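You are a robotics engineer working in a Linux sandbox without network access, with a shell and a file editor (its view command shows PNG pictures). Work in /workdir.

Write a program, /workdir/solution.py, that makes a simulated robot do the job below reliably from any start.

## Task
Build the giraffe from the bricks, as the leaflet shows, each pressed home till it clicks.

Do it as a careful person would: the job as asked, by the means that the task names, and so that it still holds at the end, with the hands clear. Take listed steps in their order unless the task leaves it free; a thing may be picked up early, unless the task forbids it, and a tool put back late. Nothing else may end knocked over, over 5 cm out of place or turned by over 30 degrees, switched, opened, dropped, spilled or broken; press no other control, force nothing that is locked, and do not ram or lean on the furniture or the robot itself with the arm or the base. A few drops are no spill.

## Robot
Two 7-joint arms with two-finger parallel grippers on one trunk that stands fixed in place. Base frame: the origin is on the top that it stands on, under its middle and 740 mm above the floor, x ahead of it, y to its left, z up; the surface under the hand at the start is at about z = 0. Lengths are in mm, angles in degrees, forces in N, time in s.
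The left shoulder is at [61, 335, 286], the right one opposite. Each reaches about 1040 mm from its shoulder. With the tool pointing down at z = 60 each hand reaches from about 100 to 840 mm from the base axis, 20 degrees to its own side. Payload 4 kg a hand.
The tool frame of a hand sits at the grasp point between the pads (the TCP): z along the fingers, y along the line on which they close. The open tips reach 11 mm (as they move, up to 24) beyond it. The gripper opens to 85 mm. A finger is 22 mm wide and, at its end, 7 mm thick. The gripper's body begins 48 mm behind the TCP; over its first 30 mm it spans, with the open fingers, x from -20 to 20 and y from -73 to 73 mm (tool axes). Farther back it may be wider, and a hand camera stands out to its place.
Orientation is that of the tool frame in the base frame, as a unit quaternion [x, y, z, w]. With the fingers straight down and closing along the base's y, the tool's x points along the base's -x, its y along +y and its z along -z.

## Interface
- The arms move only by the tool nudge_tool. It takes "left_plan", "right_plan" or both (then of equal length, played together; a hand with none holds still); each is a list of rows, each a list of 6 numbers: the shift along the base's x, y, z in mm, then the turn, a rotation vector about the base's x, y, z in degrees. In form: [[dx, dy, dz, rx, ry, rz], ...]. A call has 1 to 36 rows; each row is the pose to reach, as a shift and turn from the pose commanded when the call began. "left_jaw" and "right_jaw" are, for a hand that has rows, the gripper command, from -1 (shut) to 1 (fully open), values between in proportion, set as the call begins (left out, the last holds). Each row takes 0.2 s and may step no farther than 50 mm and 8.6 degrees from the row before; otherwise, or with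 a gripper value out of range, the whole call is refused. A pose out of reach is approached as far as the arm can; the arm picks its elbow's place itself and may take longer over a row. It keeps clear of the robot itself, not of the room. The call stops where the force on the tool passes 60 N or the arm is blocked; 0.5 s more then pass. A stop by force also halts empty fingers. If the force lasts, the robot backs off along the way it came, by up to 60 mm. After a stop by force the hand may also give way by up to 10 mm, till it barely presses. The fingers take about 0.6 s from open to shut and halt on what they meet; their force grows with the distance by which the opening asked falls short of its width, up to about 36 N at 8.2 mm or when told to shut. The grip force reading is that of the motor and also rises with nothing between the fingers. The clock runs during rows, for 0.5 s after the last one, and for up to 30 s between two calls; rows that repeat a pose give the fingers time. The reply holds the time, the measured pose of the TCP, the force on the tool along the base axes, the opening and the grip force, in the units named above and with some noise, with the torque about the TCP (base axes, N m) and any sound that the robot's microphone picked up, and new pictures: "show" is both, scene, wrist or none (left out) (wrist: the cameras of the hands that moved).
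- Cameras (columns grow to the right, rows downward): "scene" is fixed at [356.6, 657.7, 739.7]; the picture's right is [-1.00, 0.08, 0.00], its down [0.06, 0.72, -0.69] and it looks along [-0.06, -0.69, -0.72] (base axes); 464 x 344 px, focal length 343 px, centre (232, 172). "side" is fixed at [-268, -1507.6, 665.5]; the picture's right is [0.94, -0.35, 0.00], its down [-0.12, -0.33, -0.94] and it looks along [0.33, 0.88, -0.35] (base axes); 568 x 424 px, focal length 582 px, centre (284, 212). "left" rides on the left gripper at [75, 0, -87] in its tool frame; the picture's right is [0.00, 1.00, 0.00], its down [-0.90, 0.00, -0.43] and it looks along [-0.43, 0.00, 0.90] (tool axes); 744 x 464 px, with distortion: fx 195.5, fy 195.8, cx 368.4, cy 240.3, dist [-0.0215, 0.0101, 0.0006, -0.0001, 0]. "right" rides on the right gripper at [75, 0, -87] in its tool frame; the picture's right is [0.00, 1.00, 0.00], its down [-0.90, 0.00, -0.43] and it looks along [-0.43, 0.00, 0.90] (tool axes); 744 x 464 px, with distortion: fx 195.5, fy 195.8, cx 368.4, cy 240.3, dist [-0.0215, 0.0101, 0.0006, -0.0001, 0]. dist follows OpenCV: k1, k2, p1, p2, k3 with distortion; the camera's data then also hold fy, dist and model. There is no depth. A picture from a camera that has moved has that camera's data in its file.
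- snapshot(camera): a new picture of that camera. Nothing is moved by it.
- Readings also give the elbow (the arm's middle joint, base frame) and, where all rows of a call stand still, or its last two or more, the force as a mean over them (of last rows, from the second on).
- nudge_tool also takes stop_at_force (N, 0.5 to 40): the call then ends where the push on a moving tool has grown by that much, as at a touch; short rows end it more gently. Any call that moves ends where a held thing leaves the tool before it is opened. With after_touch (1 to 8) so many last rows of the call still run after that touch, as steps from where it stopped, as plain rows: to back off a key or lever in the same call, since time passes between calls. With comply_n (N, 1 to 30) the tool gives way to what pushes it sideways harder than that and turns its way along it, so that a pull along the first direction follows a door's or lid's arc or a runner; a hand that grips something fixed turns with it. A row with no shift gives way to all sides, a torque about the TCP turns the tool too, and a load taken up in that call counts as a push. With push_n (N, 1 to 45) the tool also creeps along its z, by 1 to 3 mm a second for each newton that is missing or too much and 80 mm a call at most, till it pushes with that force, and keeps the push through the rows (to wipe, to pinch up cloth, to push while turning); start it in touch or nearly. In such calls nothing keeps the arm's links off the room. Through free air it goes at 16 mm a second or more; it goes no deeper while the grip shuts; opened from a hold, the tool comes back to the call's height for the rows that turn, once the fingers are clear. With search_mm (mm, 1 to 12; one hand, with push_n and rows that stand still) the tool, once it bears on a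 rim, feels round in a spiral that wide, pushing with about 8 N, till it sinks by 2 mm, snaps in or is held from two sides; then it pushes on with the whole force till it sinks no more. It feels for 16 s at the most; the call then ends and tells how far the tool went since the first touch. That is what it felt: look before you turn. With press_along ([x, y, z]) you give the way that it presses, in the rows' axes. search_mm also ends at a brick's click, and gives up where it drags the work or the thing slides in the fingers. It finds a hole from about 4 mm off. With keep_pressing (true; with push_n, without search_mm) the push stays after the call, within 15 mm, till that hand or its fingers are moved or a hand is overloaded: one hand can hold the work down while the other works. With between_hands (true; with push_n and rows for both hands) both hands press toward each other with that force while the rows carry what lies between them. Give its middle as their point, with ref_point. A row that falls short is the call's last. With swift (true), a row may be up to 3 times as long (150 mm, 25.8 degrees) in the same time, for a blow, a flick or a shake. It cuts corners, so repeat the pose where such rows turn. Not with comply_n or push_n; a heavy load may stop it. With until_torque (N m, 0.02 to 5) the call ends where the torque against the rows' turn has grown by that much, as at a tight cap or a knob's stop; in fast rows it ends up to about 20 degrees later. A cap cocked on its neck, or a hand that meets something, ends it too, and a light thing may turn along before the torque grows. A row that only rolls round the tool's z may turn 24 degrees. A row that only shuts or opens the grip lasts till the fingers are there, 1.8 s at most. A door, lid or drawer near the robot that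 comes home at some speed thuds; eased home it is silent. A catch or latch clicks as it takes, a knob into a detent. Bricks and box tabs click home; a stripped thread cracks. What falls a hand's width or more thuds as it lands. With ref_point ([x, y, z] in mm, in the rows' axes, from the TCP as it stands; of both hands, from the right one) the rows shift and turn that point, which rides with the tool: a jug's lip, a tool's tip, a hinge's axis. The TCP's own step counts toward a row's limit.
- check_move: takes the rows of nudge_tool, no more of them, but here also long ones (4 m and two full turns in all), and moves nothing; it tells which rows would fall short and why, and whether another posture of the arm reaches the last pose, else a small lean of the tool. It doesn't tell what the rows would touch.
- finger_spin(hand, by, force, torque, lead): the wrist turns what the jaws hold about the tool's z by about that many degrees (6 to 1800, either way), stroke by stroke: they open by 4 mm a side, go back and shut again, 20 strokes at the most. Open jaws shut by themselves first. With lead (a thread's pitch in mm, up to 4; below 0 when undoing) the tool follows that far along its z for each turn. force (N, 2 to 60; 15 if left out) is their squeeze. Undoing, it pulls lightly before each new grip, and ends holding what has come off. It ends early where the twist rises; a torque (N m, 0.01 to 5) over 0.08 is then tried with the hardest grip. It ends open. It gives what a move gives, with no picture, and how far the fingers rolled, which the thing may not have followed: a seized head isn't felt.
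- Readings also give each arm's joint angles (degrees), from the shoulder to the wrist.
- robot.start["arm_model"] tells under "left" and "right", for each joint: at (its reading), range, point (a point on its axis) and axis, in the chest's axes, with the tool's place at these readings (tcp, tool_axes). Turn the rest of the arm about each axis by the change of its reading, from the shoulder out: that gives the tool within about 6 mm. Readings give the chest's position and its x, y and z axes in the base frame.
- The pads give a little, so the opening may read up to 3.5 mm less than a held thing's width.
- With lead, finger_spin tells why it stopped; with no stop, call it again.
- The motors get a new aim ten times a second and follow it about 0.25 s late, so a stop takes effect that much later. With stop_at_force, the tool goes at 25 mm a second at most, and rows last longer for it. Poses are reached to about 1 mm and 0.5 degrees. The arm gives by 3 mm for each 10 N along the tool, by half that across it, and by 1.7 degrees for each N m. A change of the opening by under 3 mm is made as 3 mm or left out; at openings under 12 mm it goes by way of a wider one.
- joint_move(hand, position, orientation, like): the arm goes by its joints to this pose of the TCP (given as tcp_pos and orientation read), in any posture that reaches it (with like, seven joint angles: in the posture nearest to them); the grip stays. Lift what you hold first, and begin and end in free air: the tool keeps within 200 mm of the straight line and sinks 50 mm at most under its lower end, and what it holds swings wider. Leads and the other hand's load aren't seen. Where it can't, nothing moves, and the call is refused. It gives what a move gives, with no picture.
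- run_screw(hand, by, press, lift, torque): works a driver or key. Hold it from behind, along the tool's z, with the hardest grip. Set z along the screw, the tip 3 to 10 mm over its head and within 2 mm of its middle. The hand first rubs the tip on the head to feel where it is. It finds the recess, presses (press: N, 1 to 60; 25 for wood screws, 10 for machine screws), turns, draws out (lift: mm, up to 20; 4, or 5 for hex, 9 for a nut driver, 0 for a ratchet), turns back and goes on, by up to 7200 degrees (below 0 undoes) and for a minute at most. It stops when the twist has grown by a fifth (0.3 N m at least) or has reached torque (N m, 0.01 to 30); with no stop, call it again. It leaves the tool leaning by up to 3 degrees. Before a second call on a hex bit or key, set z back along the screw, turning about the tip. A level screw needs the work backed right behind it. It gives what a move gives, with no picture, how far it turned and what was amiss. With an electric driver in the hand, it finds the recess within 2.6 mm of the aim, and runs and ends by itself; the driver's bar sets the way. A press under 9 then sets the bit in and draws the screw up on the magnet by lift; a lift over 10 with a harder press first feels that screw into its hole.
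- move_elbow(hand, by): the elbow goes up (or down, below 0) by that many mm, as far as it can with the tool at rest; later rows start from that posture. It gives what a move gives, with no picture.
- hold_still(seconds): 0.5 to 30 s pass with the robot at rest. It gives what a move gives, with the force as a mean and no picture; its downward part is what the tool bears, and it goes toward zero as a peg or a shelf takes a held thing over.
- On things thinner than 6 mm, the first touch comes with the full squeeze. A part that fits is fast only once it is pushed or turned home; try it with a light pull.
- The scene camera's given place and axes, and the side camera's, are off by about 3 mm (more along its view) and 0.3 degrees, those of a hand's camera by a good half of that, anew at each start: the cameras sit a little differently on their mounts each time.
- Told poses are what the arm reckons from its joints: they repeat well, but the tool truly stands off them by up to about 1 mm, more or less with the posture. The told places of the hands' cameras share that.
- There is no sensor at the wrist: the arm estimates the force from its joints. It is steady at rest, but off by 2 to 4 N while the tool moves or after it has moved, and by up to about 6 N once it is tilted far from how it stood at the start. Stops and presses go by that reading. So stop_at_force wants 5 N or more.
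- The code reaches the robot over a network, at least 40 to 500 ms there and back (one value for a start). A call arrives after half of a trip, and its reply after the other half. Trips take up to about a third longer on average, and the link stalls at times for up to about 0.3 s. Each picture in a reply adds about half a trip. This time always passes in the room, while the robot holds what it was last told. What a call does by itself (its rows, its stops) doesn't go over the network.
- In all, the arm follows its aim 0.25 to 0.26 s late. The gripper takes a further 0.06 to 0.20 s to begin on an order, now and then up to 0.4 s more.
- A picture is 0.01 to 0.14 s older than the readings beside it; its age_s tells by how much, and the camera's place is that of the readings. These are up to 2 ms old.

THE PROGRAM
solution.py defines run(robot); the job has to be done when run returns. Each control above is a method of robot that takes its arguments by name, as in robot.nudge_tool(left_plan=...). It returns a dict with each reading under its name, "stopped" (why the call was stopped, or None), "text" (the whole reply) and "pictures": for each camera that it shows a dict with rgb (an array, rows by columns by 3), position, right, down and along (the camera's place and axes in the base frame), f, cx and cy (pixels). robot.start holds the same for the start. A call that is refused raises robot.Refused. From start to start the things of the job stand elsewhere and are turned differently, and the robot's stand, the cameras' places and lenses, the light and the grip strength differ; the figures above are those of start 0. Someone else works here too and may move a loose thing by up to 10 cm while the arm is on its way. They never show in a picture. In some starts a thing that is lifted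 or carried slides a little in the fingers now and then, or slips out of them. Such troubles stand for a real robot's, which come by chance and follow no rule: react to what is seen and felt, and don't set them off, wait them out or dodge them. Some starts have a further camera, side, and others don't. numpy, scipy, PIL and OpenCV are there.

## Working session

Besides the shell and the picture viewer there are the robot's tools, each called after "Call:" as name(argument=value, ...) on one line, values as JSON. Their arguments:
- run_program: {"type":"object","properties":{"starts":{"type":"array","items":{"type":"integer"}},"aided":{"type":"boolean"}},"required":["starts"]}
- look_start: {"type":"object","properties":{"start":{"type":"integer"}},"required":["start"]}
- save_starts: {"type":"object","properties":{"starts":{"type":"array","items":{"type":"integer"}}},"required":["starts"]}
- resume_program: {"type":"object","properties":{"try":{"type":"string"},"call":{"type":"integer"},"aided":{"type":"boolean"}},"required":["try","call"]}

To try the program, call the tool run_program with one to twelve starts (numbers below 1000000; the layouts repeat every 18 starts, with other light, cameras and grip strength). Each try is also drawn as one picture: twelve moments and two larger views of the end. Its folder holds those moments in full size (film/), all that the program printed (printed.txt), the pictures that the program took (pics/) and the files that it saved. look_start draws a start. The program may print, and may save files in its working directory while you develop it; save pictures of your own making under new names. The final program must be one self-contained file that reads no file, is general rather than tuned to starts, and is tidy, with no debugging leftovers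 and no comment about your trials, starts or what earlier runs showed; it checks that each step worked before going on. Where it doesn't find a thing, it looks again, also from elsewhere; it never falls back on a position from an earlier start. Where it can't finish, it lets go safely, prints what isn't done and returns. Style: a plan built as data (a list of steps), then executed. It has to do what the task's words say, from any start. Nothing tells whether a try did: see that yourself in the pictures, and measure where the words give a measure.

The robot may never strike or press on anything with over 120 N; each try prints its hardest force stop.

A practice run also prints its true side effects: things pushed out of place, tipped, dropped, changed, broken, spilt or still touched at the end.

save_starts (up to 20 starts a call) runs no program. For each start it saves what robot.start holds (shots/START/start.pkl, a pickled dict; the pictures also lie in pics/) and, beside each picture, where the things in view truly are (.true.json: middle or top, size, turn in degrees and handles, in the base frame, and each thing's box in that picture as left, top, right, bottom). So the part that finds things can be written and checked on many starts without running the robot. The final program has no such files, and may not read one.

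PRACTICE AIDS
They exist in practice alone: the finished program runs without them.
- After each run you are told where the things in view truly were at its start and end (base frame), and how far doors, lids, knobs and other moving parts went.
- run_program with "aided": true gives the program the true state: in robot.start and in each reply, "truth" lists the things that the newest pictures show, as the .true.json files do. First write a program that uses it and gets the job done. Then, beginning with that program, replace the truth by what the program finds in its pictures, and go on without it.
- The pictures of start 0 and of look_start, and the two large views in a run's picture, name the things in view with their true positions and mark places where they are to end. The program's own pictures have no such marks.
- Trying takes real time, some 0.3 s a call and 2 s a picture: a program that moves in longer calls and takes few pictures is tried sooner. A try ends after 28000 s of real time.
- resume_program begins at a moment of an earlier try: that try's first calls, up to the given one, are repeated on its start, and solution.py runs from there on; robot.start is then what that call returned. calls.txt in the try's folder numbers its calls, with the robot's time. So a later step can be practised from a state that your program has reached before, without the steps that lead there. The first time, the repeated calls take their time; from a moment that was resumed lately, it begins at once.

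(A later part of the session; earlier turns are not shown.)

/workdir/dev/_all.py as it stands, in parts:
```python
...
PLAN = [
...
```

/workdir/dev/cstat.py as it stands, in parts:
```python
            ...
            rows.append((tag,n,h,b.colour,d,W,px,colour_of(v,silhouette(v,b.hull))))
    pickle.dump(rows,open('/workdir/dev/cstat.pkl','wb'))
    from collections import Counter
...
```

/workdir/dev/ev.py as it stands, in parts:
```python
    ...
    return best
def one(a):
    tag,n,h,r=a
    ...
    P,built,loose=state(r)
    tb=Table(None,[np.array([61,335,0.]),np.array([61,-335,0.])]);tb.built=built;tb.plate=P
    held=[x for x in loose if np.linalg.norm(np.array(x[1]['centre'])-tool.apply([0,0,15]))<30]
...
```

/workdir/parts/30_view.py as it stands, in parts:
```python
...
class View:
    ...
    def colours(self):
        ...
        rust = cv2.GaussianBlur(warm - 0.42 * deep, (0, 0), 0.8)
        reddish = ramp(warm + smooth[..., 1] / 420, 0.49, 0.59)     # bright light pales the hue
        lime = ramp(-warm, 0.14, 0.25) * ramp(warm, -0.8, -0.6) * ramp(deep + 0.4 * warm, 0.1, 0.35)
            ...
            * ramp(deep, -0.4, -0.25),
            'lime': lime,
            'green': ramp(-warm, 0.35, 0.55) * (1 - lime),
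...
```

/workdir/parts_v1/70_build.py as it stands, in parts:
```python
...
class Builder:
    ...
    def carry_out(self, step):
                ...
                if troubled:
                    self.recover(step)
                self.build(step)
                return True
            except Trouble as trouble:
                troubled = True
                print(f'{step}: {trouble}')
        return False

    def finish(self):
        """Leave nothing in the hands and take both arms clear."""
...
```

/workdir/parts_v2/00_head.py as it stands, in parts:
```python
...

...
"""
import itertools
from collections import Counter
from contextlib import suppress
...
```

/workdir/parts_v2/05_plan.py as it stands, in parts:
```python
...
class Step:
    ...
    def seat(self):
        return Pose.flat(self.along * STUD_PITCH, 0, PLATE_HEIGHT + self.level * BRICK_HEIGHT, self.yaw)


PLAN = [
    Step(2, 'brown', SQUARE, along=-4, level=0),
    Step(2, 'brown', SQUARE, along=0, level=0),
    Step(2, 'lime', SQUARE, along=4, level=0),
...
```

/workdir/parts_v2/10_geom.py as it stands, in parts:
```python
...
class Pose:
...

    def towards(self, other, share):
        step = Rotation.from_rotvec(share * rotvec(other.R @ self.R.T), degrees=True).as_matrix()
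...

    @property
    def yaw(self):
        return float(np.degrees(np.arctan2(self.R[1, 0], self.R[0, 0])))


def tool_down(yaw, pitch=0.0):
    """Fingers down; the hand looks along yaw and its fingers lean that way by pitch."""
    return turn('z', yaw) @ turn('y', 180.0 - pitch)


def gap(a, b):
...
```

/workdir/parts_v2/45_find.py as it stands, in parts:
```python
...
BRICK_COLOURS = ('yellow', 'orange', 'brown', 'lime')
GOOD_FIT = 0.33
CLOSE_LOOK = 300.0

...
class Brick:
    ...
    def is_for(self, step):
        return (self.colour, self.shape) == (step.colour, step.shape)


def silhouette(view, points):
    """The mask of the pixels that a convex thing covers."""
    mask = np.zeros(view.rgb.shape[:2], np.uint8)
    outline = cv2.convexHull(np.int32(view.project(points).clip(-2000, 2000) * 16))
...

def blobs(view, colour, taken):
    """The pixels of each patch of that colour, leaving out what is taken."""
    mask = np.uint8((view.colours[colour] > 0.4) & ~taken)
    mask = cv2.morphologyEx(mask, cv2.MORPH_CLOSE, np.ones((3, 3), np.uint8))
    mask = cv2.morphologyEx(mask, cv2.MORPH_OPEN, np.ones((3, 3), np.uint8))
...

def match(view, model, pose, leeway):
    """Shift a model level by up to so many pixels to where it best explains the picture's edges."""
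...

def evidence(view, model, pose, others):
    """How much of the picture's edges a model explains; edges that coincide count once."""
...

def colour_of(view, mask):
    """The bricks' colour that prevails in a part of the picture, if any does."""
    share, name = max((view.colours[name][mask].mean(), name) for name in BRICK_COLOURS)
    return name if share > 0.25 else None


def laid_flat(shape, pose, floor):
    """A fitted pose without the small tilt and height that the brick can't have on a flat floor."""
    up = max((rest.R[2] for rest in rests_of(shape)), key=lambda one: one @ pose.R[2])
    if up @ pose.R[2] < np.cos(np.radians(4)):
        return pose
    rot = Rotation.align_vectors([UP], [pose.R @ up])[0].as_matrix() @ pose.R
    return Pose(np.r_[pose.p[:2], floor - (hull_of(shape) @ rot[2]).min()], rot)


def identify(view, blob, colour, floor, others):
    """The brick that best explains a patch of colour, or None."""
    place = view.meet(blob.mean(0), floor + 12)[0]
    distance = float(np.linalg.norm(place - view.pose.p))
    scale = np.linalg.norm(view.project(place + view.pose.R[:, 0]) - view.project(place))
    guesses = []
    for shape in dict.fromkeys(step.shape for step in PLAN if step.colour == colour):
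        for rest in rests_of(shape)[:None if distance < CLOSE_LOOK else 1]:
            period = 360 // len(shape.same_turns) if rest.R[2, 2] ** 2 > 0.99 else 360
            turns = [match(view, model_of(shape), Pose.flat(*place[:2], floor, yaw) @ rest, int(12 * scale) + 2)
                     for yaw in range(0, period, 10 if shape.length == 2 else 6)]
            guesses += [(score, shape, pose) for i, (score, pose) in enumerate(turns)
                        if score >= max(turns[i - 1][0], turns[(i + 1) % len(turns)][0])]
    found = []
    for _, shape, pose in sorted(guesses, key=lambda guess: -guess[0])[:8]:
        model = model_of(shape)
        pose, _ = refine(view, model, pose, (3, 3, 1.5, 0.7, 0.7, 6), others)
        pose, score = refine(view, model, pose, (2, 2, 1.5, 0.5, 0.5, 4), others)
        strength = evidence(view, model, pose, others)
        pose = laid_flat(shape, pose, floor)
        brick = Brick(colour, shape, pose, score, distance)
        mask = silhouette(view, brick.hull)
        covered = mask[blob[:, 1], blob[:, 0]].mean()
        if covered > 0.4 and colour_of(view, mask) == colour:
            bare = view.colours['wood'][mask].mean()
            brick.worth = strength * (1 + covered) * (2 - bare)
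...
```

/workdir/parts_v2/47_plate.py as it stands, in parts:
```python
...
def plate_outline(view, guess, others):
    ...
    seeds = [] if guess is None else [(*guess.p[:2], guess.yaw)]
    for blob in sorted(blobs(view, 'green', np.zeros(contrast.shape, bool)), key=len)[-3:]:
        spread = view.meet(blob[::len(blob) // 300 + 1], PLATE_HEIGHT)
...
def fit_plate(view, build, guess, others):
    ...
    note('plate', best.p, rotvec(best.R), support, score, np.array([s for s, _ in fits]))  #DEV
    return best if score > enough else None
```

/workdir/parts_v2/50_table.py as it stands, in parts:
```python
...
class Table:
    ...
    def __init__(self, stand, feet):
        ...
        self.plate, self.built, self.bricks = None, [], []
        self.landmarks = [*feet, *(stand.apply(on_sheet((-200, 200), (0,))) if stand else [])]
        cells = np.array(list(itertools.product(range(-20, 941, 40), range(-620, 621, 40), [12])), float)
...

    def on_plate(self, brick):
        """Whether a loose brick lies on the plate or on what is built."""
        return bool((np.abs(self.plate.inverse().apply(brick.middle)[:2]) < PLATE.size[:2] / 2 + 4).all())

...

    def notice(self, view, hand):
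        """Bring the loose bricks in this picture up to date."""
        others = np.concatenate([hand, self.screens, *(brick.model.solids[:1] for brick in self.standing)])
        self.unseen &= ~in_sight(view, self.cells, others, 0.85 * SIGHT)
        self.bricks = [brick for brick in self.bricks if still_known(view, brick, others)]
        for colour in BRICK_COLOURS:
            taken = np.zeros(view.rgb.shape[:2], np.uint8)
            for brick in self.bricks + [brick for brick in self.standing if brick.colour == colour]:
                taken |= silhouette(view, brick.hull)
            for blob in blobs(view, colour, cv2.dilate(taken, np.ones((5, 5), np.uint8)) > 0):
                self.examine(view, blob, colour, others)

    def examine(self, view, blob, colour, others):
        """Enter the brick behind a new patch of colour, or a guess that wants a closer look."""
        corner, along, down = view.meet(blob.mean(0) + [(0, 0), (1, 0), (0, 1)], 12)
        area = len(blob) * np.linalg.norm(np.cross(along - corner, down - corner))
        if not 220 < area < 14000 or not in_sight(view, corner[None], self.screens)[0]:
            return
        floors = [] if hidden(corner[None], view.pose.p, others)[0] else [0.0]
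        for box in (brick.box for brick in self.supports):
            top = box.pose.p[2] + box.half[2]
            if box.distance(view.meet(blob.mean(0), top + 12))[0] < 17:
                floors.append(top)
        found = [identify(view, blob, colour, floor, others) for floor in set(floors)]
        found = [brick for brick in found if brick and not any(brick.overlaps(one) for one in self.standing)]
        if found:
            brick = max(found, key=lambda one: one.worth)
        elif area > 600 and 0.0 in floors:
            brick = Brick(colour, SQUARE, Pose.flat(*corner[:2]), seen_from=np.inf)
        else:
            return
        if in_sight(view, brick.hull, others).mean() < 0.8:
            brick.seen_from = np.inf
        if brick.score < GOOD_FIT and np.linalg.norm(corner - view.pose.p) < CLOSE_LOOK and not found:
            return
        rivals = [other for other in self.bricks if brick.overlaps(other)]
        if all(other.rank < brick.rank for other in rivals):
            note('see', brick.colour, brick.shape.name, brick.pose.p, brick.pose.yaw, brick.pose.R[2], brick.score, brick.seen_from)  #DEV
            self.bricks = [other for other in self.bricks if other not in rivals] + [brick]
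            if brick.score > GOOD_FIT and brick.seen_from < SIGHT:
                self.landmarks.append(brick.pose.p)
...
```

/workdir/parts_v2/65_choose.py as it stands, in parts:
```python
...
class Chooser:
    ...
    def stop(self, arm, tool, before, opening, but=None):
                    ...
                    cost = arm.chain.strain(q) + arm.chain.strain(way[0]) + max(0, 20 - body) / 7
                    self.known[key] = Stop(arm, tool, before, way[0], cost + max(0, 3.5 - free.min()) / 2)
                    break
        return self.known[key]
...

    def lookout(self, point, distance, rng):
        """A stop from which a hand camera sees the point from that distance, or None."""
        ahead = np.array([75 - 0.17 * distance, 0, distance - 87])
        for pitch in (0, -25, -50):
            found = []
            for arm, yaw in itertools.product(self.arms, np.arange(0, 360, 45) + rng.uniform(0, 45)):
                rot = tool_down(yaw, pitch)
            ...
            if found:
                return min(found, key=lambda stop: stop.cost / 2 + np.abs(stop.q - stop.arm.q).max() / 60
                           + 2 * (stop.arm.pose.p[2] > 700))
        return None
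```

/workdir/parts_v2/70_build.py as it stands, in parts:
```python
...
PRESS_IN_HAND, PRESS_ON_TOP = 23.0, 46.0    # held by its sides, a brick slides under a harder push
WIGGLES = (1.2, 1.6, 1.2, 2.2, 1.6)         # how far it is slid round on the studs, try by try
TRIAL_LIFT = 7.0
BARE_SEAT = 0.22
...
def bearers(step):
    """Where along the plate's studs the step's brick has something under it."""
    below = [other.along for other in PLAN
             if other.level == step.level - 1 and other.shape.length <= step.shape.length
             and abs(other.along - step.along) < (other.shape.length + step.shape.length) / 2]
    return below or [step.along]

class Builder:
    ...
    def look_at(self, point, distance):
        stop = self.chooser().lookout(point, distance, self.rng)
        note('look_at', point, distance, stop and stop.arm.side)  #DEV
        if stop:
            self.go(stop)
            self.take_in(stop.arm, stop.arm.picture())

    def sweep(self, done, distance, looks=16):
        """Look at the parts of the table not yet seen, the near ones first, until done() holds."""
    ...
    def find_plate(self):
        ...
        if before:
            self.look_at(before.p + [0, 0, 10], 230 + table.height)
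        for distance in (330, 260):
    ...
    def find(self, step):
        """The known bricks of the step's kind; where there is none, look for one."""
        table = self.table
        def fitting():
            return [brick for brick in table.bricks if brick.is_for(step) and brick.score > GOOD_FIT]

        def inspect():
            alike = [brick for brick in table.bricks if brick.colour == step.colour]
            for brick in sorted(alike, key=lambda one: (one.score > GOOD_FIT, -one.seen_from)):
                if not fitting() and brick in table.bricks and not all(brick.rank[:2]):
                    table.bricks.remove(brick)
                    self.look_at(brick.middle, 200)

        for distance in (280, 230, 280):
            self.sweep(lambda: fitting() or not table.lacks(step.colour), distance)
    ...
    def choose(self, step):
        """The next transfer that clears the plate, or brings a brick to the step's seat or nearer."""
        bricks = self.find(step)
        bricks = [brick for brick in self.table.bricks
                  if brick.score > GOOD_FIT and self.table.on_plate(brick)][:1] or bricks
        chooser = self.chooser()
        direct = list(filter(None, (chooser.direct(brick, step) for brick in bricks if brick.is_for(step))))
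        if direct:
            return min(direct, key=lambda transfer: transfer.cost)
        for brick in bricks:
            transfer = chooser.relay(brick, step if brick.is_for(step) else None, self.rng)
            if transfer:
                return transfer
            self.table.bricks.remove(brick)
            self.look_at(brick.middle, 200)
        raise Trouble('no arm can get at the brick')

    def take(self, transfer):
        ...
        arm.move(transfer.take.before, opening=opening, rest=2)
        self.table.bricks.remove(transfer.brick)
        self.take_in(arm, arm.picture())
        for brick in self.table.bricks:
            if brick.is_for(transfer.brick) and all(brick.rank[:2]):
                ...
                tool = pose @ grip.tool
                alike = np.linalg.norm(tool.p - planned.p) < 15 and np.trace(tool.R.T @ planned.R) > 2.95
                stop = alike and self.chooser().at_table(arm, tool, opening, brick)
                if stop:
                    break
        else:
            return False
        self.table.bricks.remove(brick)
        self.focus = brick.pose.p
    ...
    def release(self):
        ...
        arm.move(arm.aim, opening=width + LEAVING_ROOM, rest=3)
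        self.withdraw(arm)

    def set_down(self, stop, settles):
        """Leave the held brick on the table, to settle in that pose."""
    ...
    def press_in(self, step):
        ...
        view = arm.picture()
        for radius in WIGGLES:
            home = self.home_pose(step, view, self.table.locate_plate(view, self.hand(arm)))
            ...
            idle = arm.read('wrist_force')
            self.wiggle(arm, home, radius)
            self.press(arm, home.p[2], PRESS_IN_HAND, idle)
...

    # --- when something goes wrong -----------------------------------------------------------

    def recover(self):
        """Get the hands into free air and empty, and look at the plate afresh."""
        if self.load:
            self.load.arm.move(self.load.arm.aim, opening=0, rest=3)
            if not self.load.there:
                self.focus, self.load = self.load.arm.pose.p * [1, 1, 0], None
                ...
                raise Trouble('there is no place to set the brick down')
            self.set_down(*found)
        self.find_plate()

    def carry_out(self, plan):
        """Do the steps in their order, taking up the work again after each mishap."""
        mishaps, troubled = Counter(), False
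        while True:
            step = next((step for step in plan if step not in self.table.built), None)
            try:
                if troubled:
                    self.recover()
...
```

View /workdir/view/a.png

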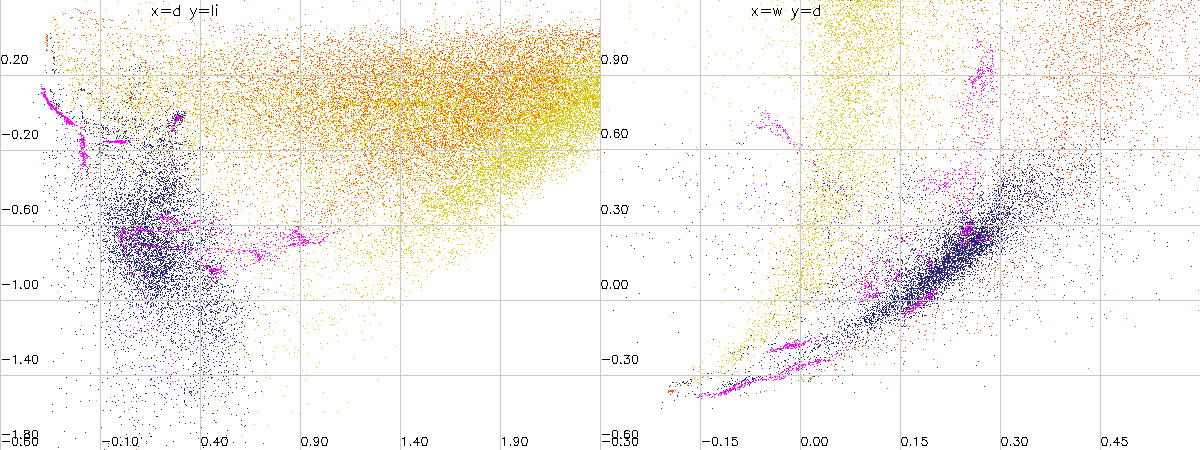

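```bash
cd /workdir; python - <<'E'
p='parts/30_view.py';s=open(p).read()
old=s[s.index("        reddish = ramp("):s.index("            'lime': lime,")]
new='''        vivid = ramp(deep + light.clip(None, 0), 0.25, 0.6) * ramp(light, -1.1, -0.8)
        reddish = ramp(warm + smooth[..., 1] / 420, 0.49, 0.59)     # bright light pales the hue
        gleaming = ramp(light, 0.0, 0.2)
        lime = ramp(-warm, 0.14, 0.25) * ramp(warm, -0.8, -0.6) * ramp(deep + 0.4 * warm, 0.1, 0.35)
        return {
            'yellow': vivid * (1 - reddish) * ramp(warm, -0.22, -0.12),
            'orange': np.maximum(vivid * reddish, gleaming * ramp(rust, 0.08, 0.16)),
            'brown': (1 - vivid) * (1 - gleaming) * ramp(rust - 0.03 * ramp(light, -0.4, -0.1), 0.05, 0.13)
            * ramp(-deep, -0.9, -0.6) * ramp(deep, -0.4, -0.25),
'''
s=s.replace(old,new);open(p,'w').write(s)

p='parts/45_find.py';s=open(p).read()
s=s.replace('''def blobs(view, colour, taken):
    """The pixels of each patch of that colour, leaving out what is taken."""
    mask = np.uint8((view.colours[colour] > 0.4) & ~taken)
''','''def blobs(mask):
    """The pixels of each patch in a mask."""
    mask = np.uint8(mask)
''')
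old=s[s.index("def match(view"):s.index("def evidence(")]
new='''def match(view, shape, pose, blob):
    """Shift a shape level to where, on or around a patch, it best explains the picture's edges."""
    model = model_of(shape)
    seen = model.only(~hidden(model.points, pose.inverse().apply(view.pose.p), model.solids[:1]))
    pixels, normals = edge_pixels(view, seen, pose)
    corner = np.floor(pixels.min(0)) - 2
    size = np.int32(pixels.max(0) - corner + 4).clip(None, 300)
    margin = int(size.min() / 6) + 2
    low = np.minimum(blob.min(0), blob.max(0) - size) - margin
    high = np.maximum(blob.max(0), blob.min(0) + size) + margin
    window = np.float32(np.dstack(np.meshgrid(*map(np.arange, low, high))))
    scores = cv2.matchTemplate(cv2.remap(view.grain, window, None, cv2.INTER_NEAREST),
                               stencil(pixels - corner, normals, size), cv2.TM_CCORR)
    _, best, _, spot = cv2.minMaxLoc(scores)
    middle = pose.apply(seen.points.mean(0))
    moved = view.meet(view.project(middle) + low + spot - corner, middle[2])[0]
    return Guess(best, shape, pose.shifted(moved - middle))


'''
s=s.replace(old,new)
s=s.replace('''def silhouette(''','''Guess = namedtuple('Guess', 'score shape pose')


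def silhouette(''')
old=s[s.index("def colour_of("):]
new='''def colour_of(view, mask):
    """The bricks' colour that prevails in a part of the picture, if any does."""
    share, name = max((view.colours[name][mask].mean(), name) for name in BRICK_COLOURS)
    return name if share > 0.2 else None


def levelled(shape, pose):
    """A fitted pose without a tilt that is too small to be true."""
    up = max((rest.R[2] for rest in rests_of(shape)), key=lambda one: one @ pose.R[2])
    if up @ pose.R[2] < np.cos(np.radians(4.5)):
        return pose
    return pose.turned(Rotation.align_vectors([UP], [pose.R @ up])[0].as_matrix(), shape.height / 2 * UP)


def settled(shape, pose, way, supports):
    """The pose shifted along a downward way to where it rests on something; None if that is far."""
    shifts = np.outer(np.arange(-14, 14, 0.25), way / way[2])
    points = pose.apply(model_of(shape).points) + shifts[:, None]
    free = points[..., 2].min(1) > -0.15
    for box in supports:
        if box.distance(pose.p) < 100:
            free &= Box(box.pose, box.half - [2.5, 2.5, 0]).distance(points).min(1) > -0.15
    return pose.shifted(shifts[free.argmax()]) if free.any() and not free[0] else None


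def flat_guesses(view, blob, colour, floor):
    """The likeliest ways for a brick of that colour to lie flat at a patch; from afar, upright only."""
    place = view.meet(blob.mean(0), floor + 12)[0]
    close = np.linalg.norm(place - view.pose.p) < CLOSE_LOOK
    guesses = []
    for shape in dict.fromkeys(step.shape for step in PLAN if step.colour == colour):
        for rest in rests_of(shape)[:None if close else 1]:
            period = 360 // len(shape.same_turns) if rest.R[2, 2] ** 2 > 0.99 else 360
            turns = [match(view, shape, Pose.flat(*place[:2], floor, yaw) @ rest, blob)
                     for yaw in range(0, period, 10 if shape.length == 2 else 6)]
            guesses += [guess for i, guess in enumerate(turns)
                        if guess.score >= max(turns[i - 1].score, turns[(i + 1) % len(turns)].score)]
    return guesses


def leaning_guesses(view, blob, guess):
    """A guess tipped to all sides, with its lowest point kept at its height."""
    hull = hull_of(guess.shape)
    for axis, angle in itertools.product(COMPASS[::2], (12, 25)):
        tip = Rotation.from_rotvec(np.r_[axis, 0] * angle, degrees=True).as_matrix()
        pose = guess.pose.turned(tip, hull.mean(0))
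        rise = guess.pose.apply(hull)[:, 2].min() - pose.apply(hull)[:, 2].min()
        yield match(view, guess.shape, pose.shifted(rise * UP), blob)


def best_of(guesses, count):
    return sorted(guesses, key=lambda guess: -guess.score)[:count]


def fit_brick(view, blob, colour, guess, lean, supports, others):
    """The brick that a guess leads to, free to lean by so much; None where it can't be that."""
    shape, model = guess.shape, model_of(guess.shape)
    pose, _ = refine(view, model, guess.pose, (3, 3, 2, lean, lean, 6), others)
    pose = settled(shape, pose, pose.apply(shape.height / 2 * UP) - view.pose.p, supports)
    if pose is None:
        return None
    pose, score = refine(view, model, pose, (2, 2, 1.5, lean, lean, 4), others)
    strength = evidence(view, model, pose, others)
    pose = settled(shape, levelled(shape, pose), -UP, supports)
    if pose is None:
        return None
    brick = Brick(colour, shape, pose, score, float(np.linalg.norm(pose.p - view.pose.p)))
    mask = silhouette(view, brick.hull)
    covered = mask[blob[:, 1], blob[:, 0]].mean()
    if covered < 0.25 or colour_of(view, mask) not in ((colour, None) if score > CLEAR_FIT else (colour,)):
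        return None
    ground = (view.colours['wood'] + view.colours['green'])[mask].mean()
    brick.worth = strength * (1 + covered) * (2 - ground)
    return brick


def identify(view, blob, colour, supports, neighbours, others):
    """The brick that best explains a patch of colour, or None.

    It may lie on the table or on the supports, and lean on these or on its neighbours.
    """
    floors = {0.0} if not hidden(view.meet(blob.mean(0), 12), view.pose.p, others)[0] else set()
    for box in supports:
        top = box.pose.p[2] + box.half[2]
        if box.distance(view.meet(blob.mean(0), top + 12))[0] < 17:
            floors.add(round(top, 1))
    guesses = [guess for floor in floors for guess in flat_guesses(view, blob, colour, floor)]

    def touches(shape, pose, reach):
        points = pose.apply(model_of(shape).points)
        return any(body.distance(points).min() < reach for body in supports + neighbours)

    def fits(candidates, lean):
        return filter(None, (fit_brick(view, blob, colour, guess, lean, supports, others) for guess in candidates))

    found = list(fits(best_of(guesses, 6 + 3 * len(floors)), 0.6))
    leaning = [one for guess in best_of(guesses, 6)
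               if np.linalg.norm(guess.pose.p - view.pose.p) < CLOSE_LOOK and touches(*guess[1:], 8)
               for one in leaning_guesses(view, blob, guess)]
    found += [replace(brick, worth=brick.worth / 1.06) for brick in fits(best_of(leaning, 8), 8)
              if touches(brick.shape, brick.pose, 4)]
    return max(found, key=lambda brick: brick.worth, default=None)


'''
s=s.replace(old,new)
s=s.replace("GOOD_FIT = 0.33\n","GOOD_FIT, CLEAR_FIT = 0.33, 0.5     # agreement of a model's edges with a picture\n")
open(p,'w').write(s)

p='parts/00_head.py';s=open(p).read()
s=s.replace("import Counter","import Counter, namedtuple");open(p,'w').write(s)
p='parts/10_geom.py';s=open(p).read()
s=s.replace('''    def towards(''','''    def turned(self, rot, pivot):
        """Turned by rot about a point that is given in its own frame."""
        return Pose(self.apply(pivot) - rot @ self.R @ pivot, rot @ self.R)

    def towards(''');open(p,'w').write(s)
p='parts/47_plate.py';s=open(p).read()
s=s.replace("blobs(view, 'green', np.zeros(contrast.shape, bool))","blobs(view.colours['green'] > 0.4)")
open(p,'w').write(s)

p='parts/50_table.py';s=open(p).read()
old=s[s.index("    def notice("):]
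new='''    def notice(self, view, hand):
        """Bring the loose bricks in this picture up to date."""
        others = np.concatenate([hand, self.screens, *(brick.model.solids[:1] for brick in self.standing)])
        self.unseen &= ~in_sight(view, self.cells, others, 0.85 * SIGHT)
        for brick in list(self.bricks):
            if in_sight(view, brick.hull, others).mean() >= 0.9 and not stays(view, brick, others):
                self.bricks.remove(brick)
                if np.linalg.norm(brick.pose.p - view.pose.p) < CLOSE_LOOK and brick.score > GOOD_FIT:
                    self.examine(view, np.argwhere(silhouette(view, brick.hull))[:, ::-1], brick.colour, others)
        for colour in dict.fromkeys(step.colour for step in PLAN if step not in self.built):
            tried = np.zeros(view.rgb.shape[:2], bool)
            for _ in range(3):
                taken = np.zeros(tried.shape, np.uint8)
                for brick in self.bricks + [brick for brick in self.standing if brick.colour == colour]:
                    taken |= silhouette(view, brick.hull)
                taken = cv2.dilate(taken, np.ones((5, 5), np.uint8)) > 0
                for blob in blobs((view.colours[colour] > 0.4) & ~taken & ~tried):
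                    tried[blob[:, 1], blob[:, 0]] = not self.examine(view, blob, colour, others)

    def examine(self, view, blob, colour, others):
        """Enter the brick behind a patch, or a guess that wants a closer look. True for a good fit."""
        place, along, down = view.meet(blob.mean(0) + [(0, 0), (1, 0), (0, 1)], 12)
        area = len(blob) * np.linalg.norm(np.cross(along - place, down - place))
        if not 200 < area < 20000 or not in_sight(view, place[None], self.screens)[0]:
            return False
        neighbours = self.fixed + [brick.box for brick in self.bricks if brick.score > GOOD_FIT]
        brick = identify(view, blob, colour, [one.box for one in self.supports], neighbours, others)
        if brick is None:
            if (area < 600 or np.linalg.norm(place - view.pose.p) < CLOSE_LOOK
                    or hidden(place[None], view.pose.p, others)[0]):
                return False
            brick = Brick(colour, SQUARE, Pose.flat(*place[:2]), seen_from=np.inf)
        surroundings = brick.middle + (brick.hull - brick.middle) * [1.3, 1.3, 1]
        if in_sight(view, brick.hull, others).mean() < 0.8 or not in_sight(view, surroundings, NO_SOLIDS).all():
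            brick.seen_from = np.inf
        rivals = [other for other in self.bricks if brick.overlaps(other)]
        if any(other.rank >= brick.rank for other in rivals):
            return False
        note('see', brick.colour, brick.shape.name, brick.pose.p, brick.pose.yaw, brick.pose.R[2], brick.score, brick.seen_from)  #DEV
        self.bricks = [other for other in self.bricks if other not in rivals] + [brick]
        if brick.score > GOOD_FIT and brick.seen_from < SIGHT:
            self.landmarks.append(brick.pose.p)
        return brick.score > GOOD_FIT


def in_sight(view, points, others, sight=SIGHT):
    """Which points the camera sees from near enough and from steeply enough above."""
    rays, pixels = points - view.pose.p, view.project(points)
    distance = np.linalg.norm(rays, axis=1)
    seen = (distance < sight) & (-rays[:, 2] > 0.55 * distance)
    seen &= ((pixels > 4) & (pixels < view.size - 5)).all(1)
    return seen & ~hidden(points, view.pose.p, others)


def stays(view, brick, others):
    """False where this picture can tell better what lies there, or shows that the brick is gone."""
    distance = np.linalg.norm(brick.pose.p - view.pose.p)
    if distance < 0.8 * brick.seen_from and not (brick.seen_from < CLOSE_LOOK and brick.score > CLEAR_FIT):
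        return False
    pose, score = refine(view, model_of(brick.shape), brick.pose, (3, 3, 1.5, 0.5, 0.5, 3), others)
    if score > max(0.75 * brick.score, GOOD_FIT) and gap(pose.p, brick.pose.p) < 4:
        return True
    return distance > max(brick.seen_from, 200) and view.colours['wood'][silhouette(view, brick.hull)].mean() < 0.4


'''
s=s.replace(old,new);open(p,'w').write(s)
E
cd dev; python - <<'E'
s=open('ev.py').read()
s=s.replace("""    tb=Table(None,""","""    if tag not in STAND: STAND[tag]=find_leaflet([View(pic(r0,k)[1]) for r0 in [getlog(*tag.split('_'))[0][2]] for k in r0['pictures']])
    tb=Table(STAND[tag],""").replace("def one(a):","STAND={}\ndef one(a):")
open('ev.py','w').write(s)
E
export OMP_NUM_THREADS=1; time timeout 570 python ev.py "odd and tag[:3] in ('012',)" 40
```

```text
68 pictures
time 12.360614095156858 25.308232233
Counter({'flat ok': 131, 'odd ok': 59, 'time': 51, 'odd wrong pose': 6, 'odd wrong kind': 4, 'odd missed': 1, 'ghost far': 1})
-- ghost far
012_22 28 yellow 2x2 [428.  11.  12.] up=1.00 s=0.85 d=inf
-- odd missed
012_22 20 brown c=[278, 66, 26.0] tilt=117 foot=7.0 d=212
-- odd wrong kind
012_23 26 brown c=[156, -101, 17.0] tilt=22 foot=0.0 d=225 -> brown sloped tilt=15 off=[-2.1 -0.3  2.8] s=0.54
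012_23 26 yellow c=[273, -39, 12.0] tilt=180 foot=0.0 d=203 -> yellow sloped tilt=180 off=[-0.3  0.4 -0.2] s=0.77
012_23 47 brown c=[156, -101, 17.0] tilt=22 foot=0.0 d=174 -> brown sloped tilt=0 off=[-2.7  0.2  5.5] s=0.48
012_24 45 brown c=[47, -130, 15.0] tilt=163 foot=-1.0 d=203 -> brown sloped tilt=160 off=[ 0.4  2.3 -4.7] s=0.70
-- odd wrong pose
012_20 12 yellow sloped c=[185, 85, 11.0] tilt=168 foot=-4.0 d=215 -> yellow sloped tilt=180 off=[ 1.7 -0.4  0.6] s=0.73
012_20 14 yellow sloped c=[185, 85, 11.0] tilt=168 foot=-4.0 d=203 -> yellow sloped tilt=180 off=[ 2.  -1.3  0.8] s=0.77
012_22 37 orange c=[335, 141, 18.0] tilt=18 foot=0.0 d=249 -> orange 2x2 tilt=165 off=[-4.7  2.2  2.7] s=0.62
012_25 24 orange c=[325, -159, 17.0] tilt=128 foot=-3.0 d=268 -> orange 2x2 tilt=180 off=[-6.3  5.2 -5.3] s=0.54
012_25 26 orange c=[325, -159, 17.0] tilt=128 foot=-3.0 d=203 -> orange 2x2 tilt=152 off=[-2.2  0.  -0.5] s=0.58
012_25 32 orange c=[325, -159, 17.0] tilt=128 foot=-3.0 d=191 -> orange 2x2 tilt=62 off=[3.  2.6 3.8] s=0.52
real	6m32.927s
user	10m43.731s
sys	0m1.728s
```

```bash
cd /workdir/dev; cat > prof.py <<'E'
from ev import *
import cProfile,pstats
A=[(t,n,pic(getlog(*t.split('_'))[n][2])[0],getlog(*t.split('_'))[n][2]) for t,n in [('012_22',37),('012_25',26)]]
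for a in A: STAND[a[0]]=None
cProfile.run('[one(a) for a in A]','/tmp/p')
pstats.Stats('/tmp/p').sort_stats('cumtime').print_stats(32)
E
OMP_NUM_THREADS=1 python prof.py | cut -c1-140 | sed 's#/workdir/dev/##' | tail -38
```

```text
   Ordered by: cumulative time
   List reduced from 338 to 32 due to restriction <32>

   ncalls  tottime  percall  cumtime  percall filename:lineno(function)
        1    0.000    0.000   31.957   31.957 {built-in method builtins.exec}
        1    0.003    0.003   31.957   31.957 <string>:1(<module>)
        2    0.001    0.001   31.955   15.977 ev.py:18(one)
        2    0.007    0.004   31.896   15.948 _all.py:1095(notice)
       55    0.004    0.000   31.754    0.577 _all.py:1114(examine)
       23    0.003    0.000   31.703    1.378 _all.py:909(identify)
     7717    0.659    0.000   24.927    0.003 _all.py:806(match)
       26    0.130    0.005   24.432    0.940 _all.py:858(flat_guesses)
     7717   16.377    0.002   16.377    0.002 {matchTemplate}
      289    0.001    0.000    6.161    0.021 _all.py:926(<genexpr>)
      243    0.071    0.000    6.160    0.025 _all.py:887(fit_brick)
      485    0.490    0.001    3.550    0.007 _all.py:655(refine)
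   150640    2.787    0.000    2.787    0.000 {method 'reduce' of 'numpy.ufunc' objects}
    45183    1.568    0.000    2.345    0.000 _all.py:391(project)
     7717    0.444    0.000    1.940    0.000 _all.py:795(stencil)
     9289    0.830    0.000    1.751    0.000 _all.py:555(hidden)
    10869    0.146    0.000    1.704    0.000 _all.py:636(edge_pixels)
      485    0.248    0.001    1.478    0.003 _all.py:847(settled)
    46608    0.029    0.000    1.230    0.000 {method 'max' of 'numpy.ndarray' objects}
     1465    0.295    0.000    1.213    0.001 _all.py:158(distance)
      578    0.016    0.000    1.057    0.002 _all.py:873(leaning_guesses)
      727    0.036    0.000    0.985    0.001 _all.py:626(visible)
    13294    0.966    0.000    0.966    0.000 {remap}
      242    0.208    0.001    0.791    0.003 _all.py:825(evidence)
    52963    0.029    0.000    0.591    0.000 {method 'min' of 'numpy.ndarray' objects}
    15434    0.567    0.000    0.567    0.000 {method 'at' of 'numpy.ufunc' objects}
   134834    0.068    0.000    0.490    0.000 {method 'clip' of 'numpy.ndarray' objects}
    15446    0.488    0.000    0.488    0.000 {GaussianBlur}
```

```bash
cd /workdir/dev; cat > t30.py <<'E'
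import cv2,numpy as np,time
cv2.setNumThreads(1)
for (H,W,h,w) in [(70,70,45,45),(140,110,110,70),(160,160,50,50)]:
    a=np.random.rand(H,W,2).astype('f4');b=np.random.rand(h,w,2).astype('f4')
    def T(f):
        t=time.process_time()
        for _ in range(100): r=f()
        return round((time.process_time()-t)*10,2),r
    r0=T(lambda:cv2.matchTemplate(a,b,cv2.TM_CCORR))
    r1=T(lambda:cv2.matchTemplate(a.reshape(H,-1),b.reshape(h,-1),cv2.TM_CCORR)[:,::2])
    r2=T(lambda:sum(cv2.matchTemplate(x,y,cv2.TM_CCORR) for x,y in zip(cv2.split(a),cv2.split(b))))
    print(r0[0],r1[0],r2[0],np.abs(r0[1]-r1[1]).max())
E
python t30.py
```

```text
1.07 0.52 0.72 0.00012207031
1.36 1.01 1.41 0.00024414062
1.72 0.43 0.42 0.00048828125
```

```bash
cd /workdir; python - <<'E'
def edit(p,*pairs):
    p='parts/'+p;s=open(p).read()
    for a,b in pairs:
        assert s.count(a)==1,(p,a,s.count(a));s=s.replace(a,b)
    open(p,'w').write(s)
edit('45_find.py',
('''    scores = cv2.matchTemplate(cv2.remap(view.grain, window, None, cv2.INTER_NEAREST),
                               stencil(pixels - corner, normals, size), cv2.TM_CCORR)
    _, best, _, spot = cv2.minMaxLoc(scores)
''','''    planes = cv2.remap(view.grain, window, None, cv2.INTER_NEAREST), stencil(pixels - corner, normals, size)
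    scores = cv2.matchTemplate(*(plane.reshape(len(plane), -1) for plane in planes), cv2.TM_CCORR)
    _, best, _, spot = cv2.minMaxLoc(scores[:, ::2].copy())
'''),
('''def flat_guesses(view, blob, colour, floor):
    """The likeliest ways for a brick of that colour to lie flat at a patch; from afar, upright only."""''',
'''def flat_guesses(view, blob, shapes, floor):
    """The likeliest ways for one of the shapes to lie flat at a patch; from afar, upright only."""'''),
("    for shape in dict.fromkeys(step.shape for step in PLAN if step.colour == colour):\n","    for shape in shapes:\n"),
("def identify(view, blob, colour, supports,","def identify(view, blob, colour, shapes, supports,"),
("flat_guesses(view, blob, colour, floor)]","flat_guesses(view, blob, shapes, floor)]"))
edit('47_plate.py',
('''    return best if score > enough else None''','''    unmoved = guess is not None and gap(guess.p, best.p) < 3 and gap(rough.p, best.p) < 6
    return best if score > enough - 0.1 * unmoved else None'''))
edit('50_table.py',
("        self.landmarks = [","        self.fruitless = []         # poses of the tool from which nothing came\n        self.landmarks = ["),
('''    def on_plate(''','''    @property
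    def wanted(self):
        """For each colour, the shapes that are still to be built in."""
        shapes = {}
        for step in PLAN:
            if step not in self.built and step.shape not in shapes.setdefault(step.colour, []):
                shapes[step.colour].append(step.shape)
        return shapes

    def on_plate('''),
("PLATE.size[:2] / 2 + 4).all())","PLATE.size[:2] / 2 + 16).all())"),
('''"""Whether a loose brick lies on the plate or on what is built."""''','''"""Whether a loose brick lies on the plate, at its rim or on what is built."""'''),
("mean() >= 0.9 and not stays","mean() >= 0.8 and not stays"),
("        for colour in dict.fromkeys(step.colour for step in PLAN if step not in self.built):\n","        for colour in self.wanted:\n"),
("        brick = identify(view, blob, colour, [one.box for one in self.supports], neighbours, others)\n",
 "        supports = [brick.box for brick in self.supports]\n        brick = identify(view, blob, colour, self.wanted.get(colour, []), supports, neighbours, others)\n"),
('''    def notice(''','''    def check_build(self, view, plate, hand):
        """Strike off the built bricks that a picture from the side shows neither by colour nor by edges."""
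        solids = np.concatenate([hand, self.screens, self.build.at(plate).solids])
        flanks = list(itertools.product((-12, -8, -4), (-16.5, 16.5), (5, 9, 13)))
        for step in sorted(self.built, key=lambda one: -one.level):
            points = (plate @ step.seat).apply(flanks)
            shares = sample(view.colours[step.colour], view.project(points[~hidden(points, view.pose.p, solids)]))
            note('check', step, len(shares), shares.mean() if len(shares) else -1)  #DEV
            if (len(shares) > 4 and shares.mean() < 0.15 and not any(step.bears(other) for other in self.built)
                    and self.brick_shows(view, plate, step, hand) < GOOD_FIT):
                self.built.remove(step)

    def notice('''))
edit('05_plan.py',
('''BRICK_HEIGHT, self.yaw)
''','''BRICK_HEIGHT, self.yaw)

    def bears(self, other):
        return (other.level == self.level + 1
                and abs(other.along - self.along) < (other.shape.length + self.shape.length) / 2)
'''))
edit('65_choose.py',
('''                    self.known[key] = Stop(arm, tool, before, way[0], cost + max(0, 3.5 - free.min()) / 2)
''','''                    cost += max(0, 3.5 - free.min()) / 2 + 4 * sum(map(tool.near, self.table.fruitless))
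                    self.known[key] = Stop(arm, tool, before, way[0], cost)
'''),
('''    def lookout(self, point, distance, rng):
        """A stop from which a hand camera sees the point from that distance, or None."""''',
'''    def lookout(self, point, distance, yaws, pitches):
        """A stop from which a hand camera sees the point from that distance, or None."""'''),
("        for pitch in (0, -25, -50):\n","        for pitch in pitches:\n"),
("itertools.product(self.arms, np.arange(0, 360, 45) + rng.uniform(0, 45)):","itertools.product(self.arms, yaws):"),
('''                return min(found, key=lambda stop: stop.cost / 2 + np.abs(stop.q - stop.arm.q).max() / 60
                           + 2 * (stop.arm.pose.p[2] > 700))''','''                return min(found, key=lambda stop: stop.cost / 2 + np.abs(stop.q - stop.arm.q).max() / 60
                           + 2 * (stop.arm.pose.p[2] > 700))'''))
edit('10_geom.py',
('''    def towards(''','''    def near(self, other, distance=15.0, angle=13.0):
        return (np.linalg.norm(self.p - other.p) < distance
                and np.linalg.norm(rotvec(self.R @ other.R.T)) < angle)

    def towards('''))
edit('70_build.py',
("WIGGLES = (1.2, 1.6, 1.2, 2.2, 1.6)         # how far it is slid round on the studs, try by try\n",
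 "# Try by try: how far the brick is slid round on the studs, and about which point beside the aim.\n"
 "WIGGLES = [(1.2, (0, 0)), (1.6, (0, 0)), (1.2, (0.9, 0)), (1.2, (-0.5, 0.8)), (1.2, (-0.5, -0.8)), (2.2, (0, 0))]\n"),
("        for radius in WIGGLES:","        for radius, beside in WIGGLES:"),
("self.wiggle(arm, home, radius)","self.wiggle(arm, home.shifted([*beside, 0]), radius)"),
('''    below = [other.along for other in PLAN
             if other.level == step.level - 1 and other.shape.length <= step.shape.length
             and abs(other.along - step.along) < (other.shape.length + step.shape.length) / 2]
''','''    below = [other.along for other in PLAN if other.bears(step) and other.shape.length <= step.shape.length]
'''),
('''        stop = self.chooser().lookout(point, distance, self.rng)
''','''        yaws = np.arange(0, 360, 45) + self.rng.uniform(0, 45)
        stop = self.chooser().lookout(point, distance, yaws, pitches=(0, -25, -50))
'''),
('''            self.take_in(stop.arm, stop.arm.picture())
''','''            self.take_in(stop.arm, stop.arm.picture())
            self.table.fruitless.append(stop.tool)
'''),
("self.look_at(before.p + [0, 0, 10], 230 + table.height)","self.look_at(before.p + (table.height + 20) * UP, 210)"),
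('''            return [brick for brick in table.bricks if brick.is_for(step) and brick.score > GOOD_FIT]
''','''            return [brick for brick in table.bricks if brick.score > GOOD_FIT and brick.may_be_for(step)]
'''),
('''        """The known bricks of the step's kind; where there is none, look for one."""''','''        """The known bricks that may be of the step's kind; where there is none, look for one."""'''),
('''                    table.bricks.remove(brick)
                    self.look_at(brick.middle, 200)

        for distance''','''                    self.look_again(brick)

        for distance'''),
('''    def sweep(''','''    def look_again(self, brick):
        self.table.bricks.remove(brick)
        self.look_at(brick.middle, 200)

    def sweep('''),
('''        bricks = self.find(step)
        bricks = [brick for brick in self.table.bricks
                  if brick.score > GOOD_FIT and self.table.on_plate(brick)][:1] or bricks
        chooser = self.chooser()
        direct = list(filter(None, (chooser.direct(brick, step) for brick in bricks if brick.is_for(step))))
        if direct:
            return min(direct, key=lambda transfer: transfer.cost)
        for brick in bricks:
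            transfer = chooser.relay(brick, step if brick.is_for(step) else None, self.rng)
            if transfer:
                return transfer
            self.table.bricks.remove(brick)
            self.look_at(brick.middle, 200)
        raise Trouble('no arm can get at the brick')
''','''        found, chooser = self.find(step), self.chooser()
        for bricks in (list(filter(self.table.on_plate, found)), found):
            direct = list(filter(None, (chooser.direct(brick, step) for brick in bricks if brick.is_for(step))))
            if direct:
                return min(direct, key=lambda transfer: transfer.cost)
            for brick in sorted(bricks, key=lambda one: not one.is_for(step)):
                transfer = chooser.relay(brick, step if brick.is_for(step) else None, self.rng)
                if transfer:
                    return transfer
        self.look_again(found[0])
        raise Trouble('no arm can get at the brick')
'''),
('''"""The next transfer that clears the plate, or brings a brick to the step's seat or nearer."""''','''"""The next transfer that brings a brick to the step's seat or nearer; one on the plate goes first."""'''),
('''        self.table.bricks.remove(transfer.brick)
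        self.take_in(arm, arm.picture())
''','''        transfer.brick.seen_from = np.inf
        self.take_in(arm, arm.picture())
        self.table.fruitless.append(planned)
'''),
('''                alike = np.linalg.norm(tool.p - planned.p) < 15 and np.trace(tool.R.T @ planned.R) > 2.95
                stop = alike and self.chooser().at_table(arm, tool, opening, brick)
                if stop:
                    break
        else:
            return False
''','''                stop = tool.near(planned) and self.chooser().at_table(arm, tool, opening, brick)
                if stop:
                    break
        else:
            return False
'''),
('''    # --- when something goes wrong ---''','''    def inspect(self):
        """Look at the giraffe from its side, and strike off what isn't there."""
        table = self.table
        yaws = table.plate.yaw + np.array([90, -90, 70, -70, 110, -110, 45, -45, 135, -135])
        point = table.plate.p + (table.height + 20) * UP
        stop = self.chooser().lookout(point, 240, yaws, pitches=(30, -50, -35))
        if stop:
            self.go(stop)
            view = stop.arm.picture()
            plate = self.sight_plate(stop.arm, view)
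            if plate:
                table.check_build(view, plate, self.hand(stop.arm))
            table.notice(view, self.hand(stop.arm))

    # --- when something goes wrong ---'''),
('''    def recover(self):
        """Get the hands into free air and empty, and look at the plate afresh."""
''','''    def free_hands(self):
        """Get the hands empty and into free air."""
'''),
('''            self.withdraw(arm)
        self.table.unseen[:] = True
''','''            self.withdraw(arm)
'''),
('''            self.set_down(*found)
        self.find_plate()
''','''            self.set_down(*found)

    def recover(self, step):
        """Take stock after a mishap: the plate, what stands on it, and a brick that may have fallen."""
        self.free_hands()
        self.table.unseen[:] = True
        self.find_plate()
        if self.table.built:
            self.inspect()
        self.sweep(lambda: step is None or not self.table.lacks(step.colour), 250, looks=3)
'''),
('''                    self.recover()
                    troubled = False
                elif step:
                    self.build(step)
                else:
                    return
''','''                    self.recover(step)
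                    troubled = False
                elif step:
                    self.build(step)
                else:
                    self.inspect()
                    if len(self.table.built) == len(plan):
                        return
'''),
('''            if self.load:
                self.recover()
        for arm in sorted''','''            self.free_hands()
        for arm in sorted'''),
('''        def inspect():
            alike''','''        def check_doubtful():
            alike'''),
('''            inspect()
            self.sweep(fitting, distance)
            inspect()
''','''            check_doubtful()
            self.sweep(fitting, distance)
            check_doubtful()
'''))
edit('45_find.py',
('''== (step.colour, step.shape)
''','''== (step.colour, step.shape)

    def may_be_for(self, step):
        """Shapes are easily mistaken in a brick that has tipped over."""
        return self.is_for(step) or (self.colour == step.colour and not self.upright)
'''))
edit('50_table.py',("# poses of the tool from which nothing came","# poses from which the tool has looked, and had better not again"))
E
sed -i 's/fruitless/visited/g' parts/*.py; grep -n visited parts/*.py; dev/make.sh; cd dev; export OMP_NUM_THREADS=1; time timeout 570 python ev.py "odd and tag[:3] in ('013',)" 40
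```

```text
parts/50_table.py:19:        self.visited = []         # poses from which the tool has looked, and had better not again
parts/65_choose.py:57:                    cost += max(0, 3.5 - free.min()) / 2 + 4 * sum(map(tool.near, self.table.visited))
parts/70_build.py:112:            self.table.visited.append(stop.tool)
parts/70_build.py:233:        self.table.visited.append(planned)
2071 solution.py
97 pictures
time 7.147343429014284 16.039221174000005
Counter({'flat ok': 183, 'odd ok': 91, 'time': 70, 'ghost far': 7, 'odd wrong kind': 6, 'odd wrong pose': 4, 'odd missed': 4, 'flat wrong kind': 2})
-- flat wrong kind
013_28 35 yellow two-by-six c=[483, -234, 12.0] tilt=0 foot=0.0 d=177 -> yellow 2x4 tilt=0 off=[-8.9 13.1 -0.2] s=0.62
013_31 40 yellow two-by-six c=[315, 55, 12.0] tilt=0 foot=0.0 d=214 -> yellow 2x4 tilt=0 off=[14.7 -1.4 -0.3] s=0.64
-- ghost far
013_26 25 yellow 2x2 [159. 107.  12.] up=1.00 s=0.49 d=inf
013_26 40 yellow 2x2 [164. 100.  12.] up=1.00 s=0.87 d=inf
013_27 14 brown sloped [ 186. -301.   16.] up=0.00 s=0.45 d=inf
013_30 14 yellow 2x2 [170.  16.  16.] up=0.00 s=0.42 d=inf
013_30 17 yellow 2x2 [272. 321.  12.] up=1.00 s=0.72 d=inf
013_32 15 yellow sloped [381.  56.  12.] up=1.00 s=0.72 d=inf
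013_32 45 yellow 2x6 [347.  72.  50.] up=-0.11 s=0.63 d=inf
-- odd missed
013_27 49 light green c=[267, -96, 46.0] tilt=1 foot=34.0 d=201
013_32 42 brown sloped c=[177, -28, 26.0] tilt=90 foot=11.0 d=203
013_32 52 brown sloped c=[178, -27, 26.0] tilt=90 foot=11.0 d=239
013_32 54 brown sloped c=[178, -27, 26.0] tilt=90 foot=11.0 d=226
-- odd wrong kind
013_27 49 brown c=[261, -100, 22.0] tilt=0 foot=11.0 d=225 -> lime 2x2 tilt=9 off=[-3.1  0.9  3.5] s=0.48
013_27 51 brown c=[261, -100, 22.0] tilt=0 foot=11.0 d=227 -> lime 2x2 tilt=9 off=[2.7 2.5 3. ] s=0.54
013_31 47 yellow sloped c=[388, 29, 6.0] tilt=140 foot=-13.0 d=226 -> brown sloped tilt=90 off=[-3.4 -1.7  9.9] s=0.52
013_32 40 brown c=[179, -89, 17.0] tilt=25 foot=0.0 d=166 -> brown sloped tilt=8 off=[ 0.3 -2.6  3.2] s=0.55
013_32 52 yellow two-by-six c=[111, -2, 26.0] tilt=90 foot=11.0 d=206 -> yellow 2x4 tilt=90 off=[16.1 -0.8  0.6] s=0.54
013_33 24 yellow c=[97, 0, 12.0] tilt=180 foot=0.0 d=172 -> yellow sloped tilt=180 off=[ 1.3 -0.2 -0.2] s=0.74
-- odd wrong pose
013_26 52 light green sloped c=[235, 59, 15.0] tilt=10 foot=0.0 d=250 -> lime sloped tilt=0 off=[-1.4  1.9  7.5] s=0.65
013_27 51 light green c=[267, -96, 46.0] tilt=1 foot=34.0 d=203 -> lime 2x2 tilt=9 off=[ -3.3  -1.5 -21. ] s=0.54
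013_28 32 orange c=[464, -29, 23.0] tilt=7 foot=9.0 d=203 -> orange 2x2 tilt=0 off=[-0.8 -0.2 -0.6] s=0.75
013_30 39 orange c=[180, -23, 16.0] tilt=90 foot=0.0 d=222 -> orange 2x2 tilt=180 off=[ 2.8 -0.1 -4.2] s=0.53
real	4m22.793s
user	8m33.928s
sys	0m1.133s
```

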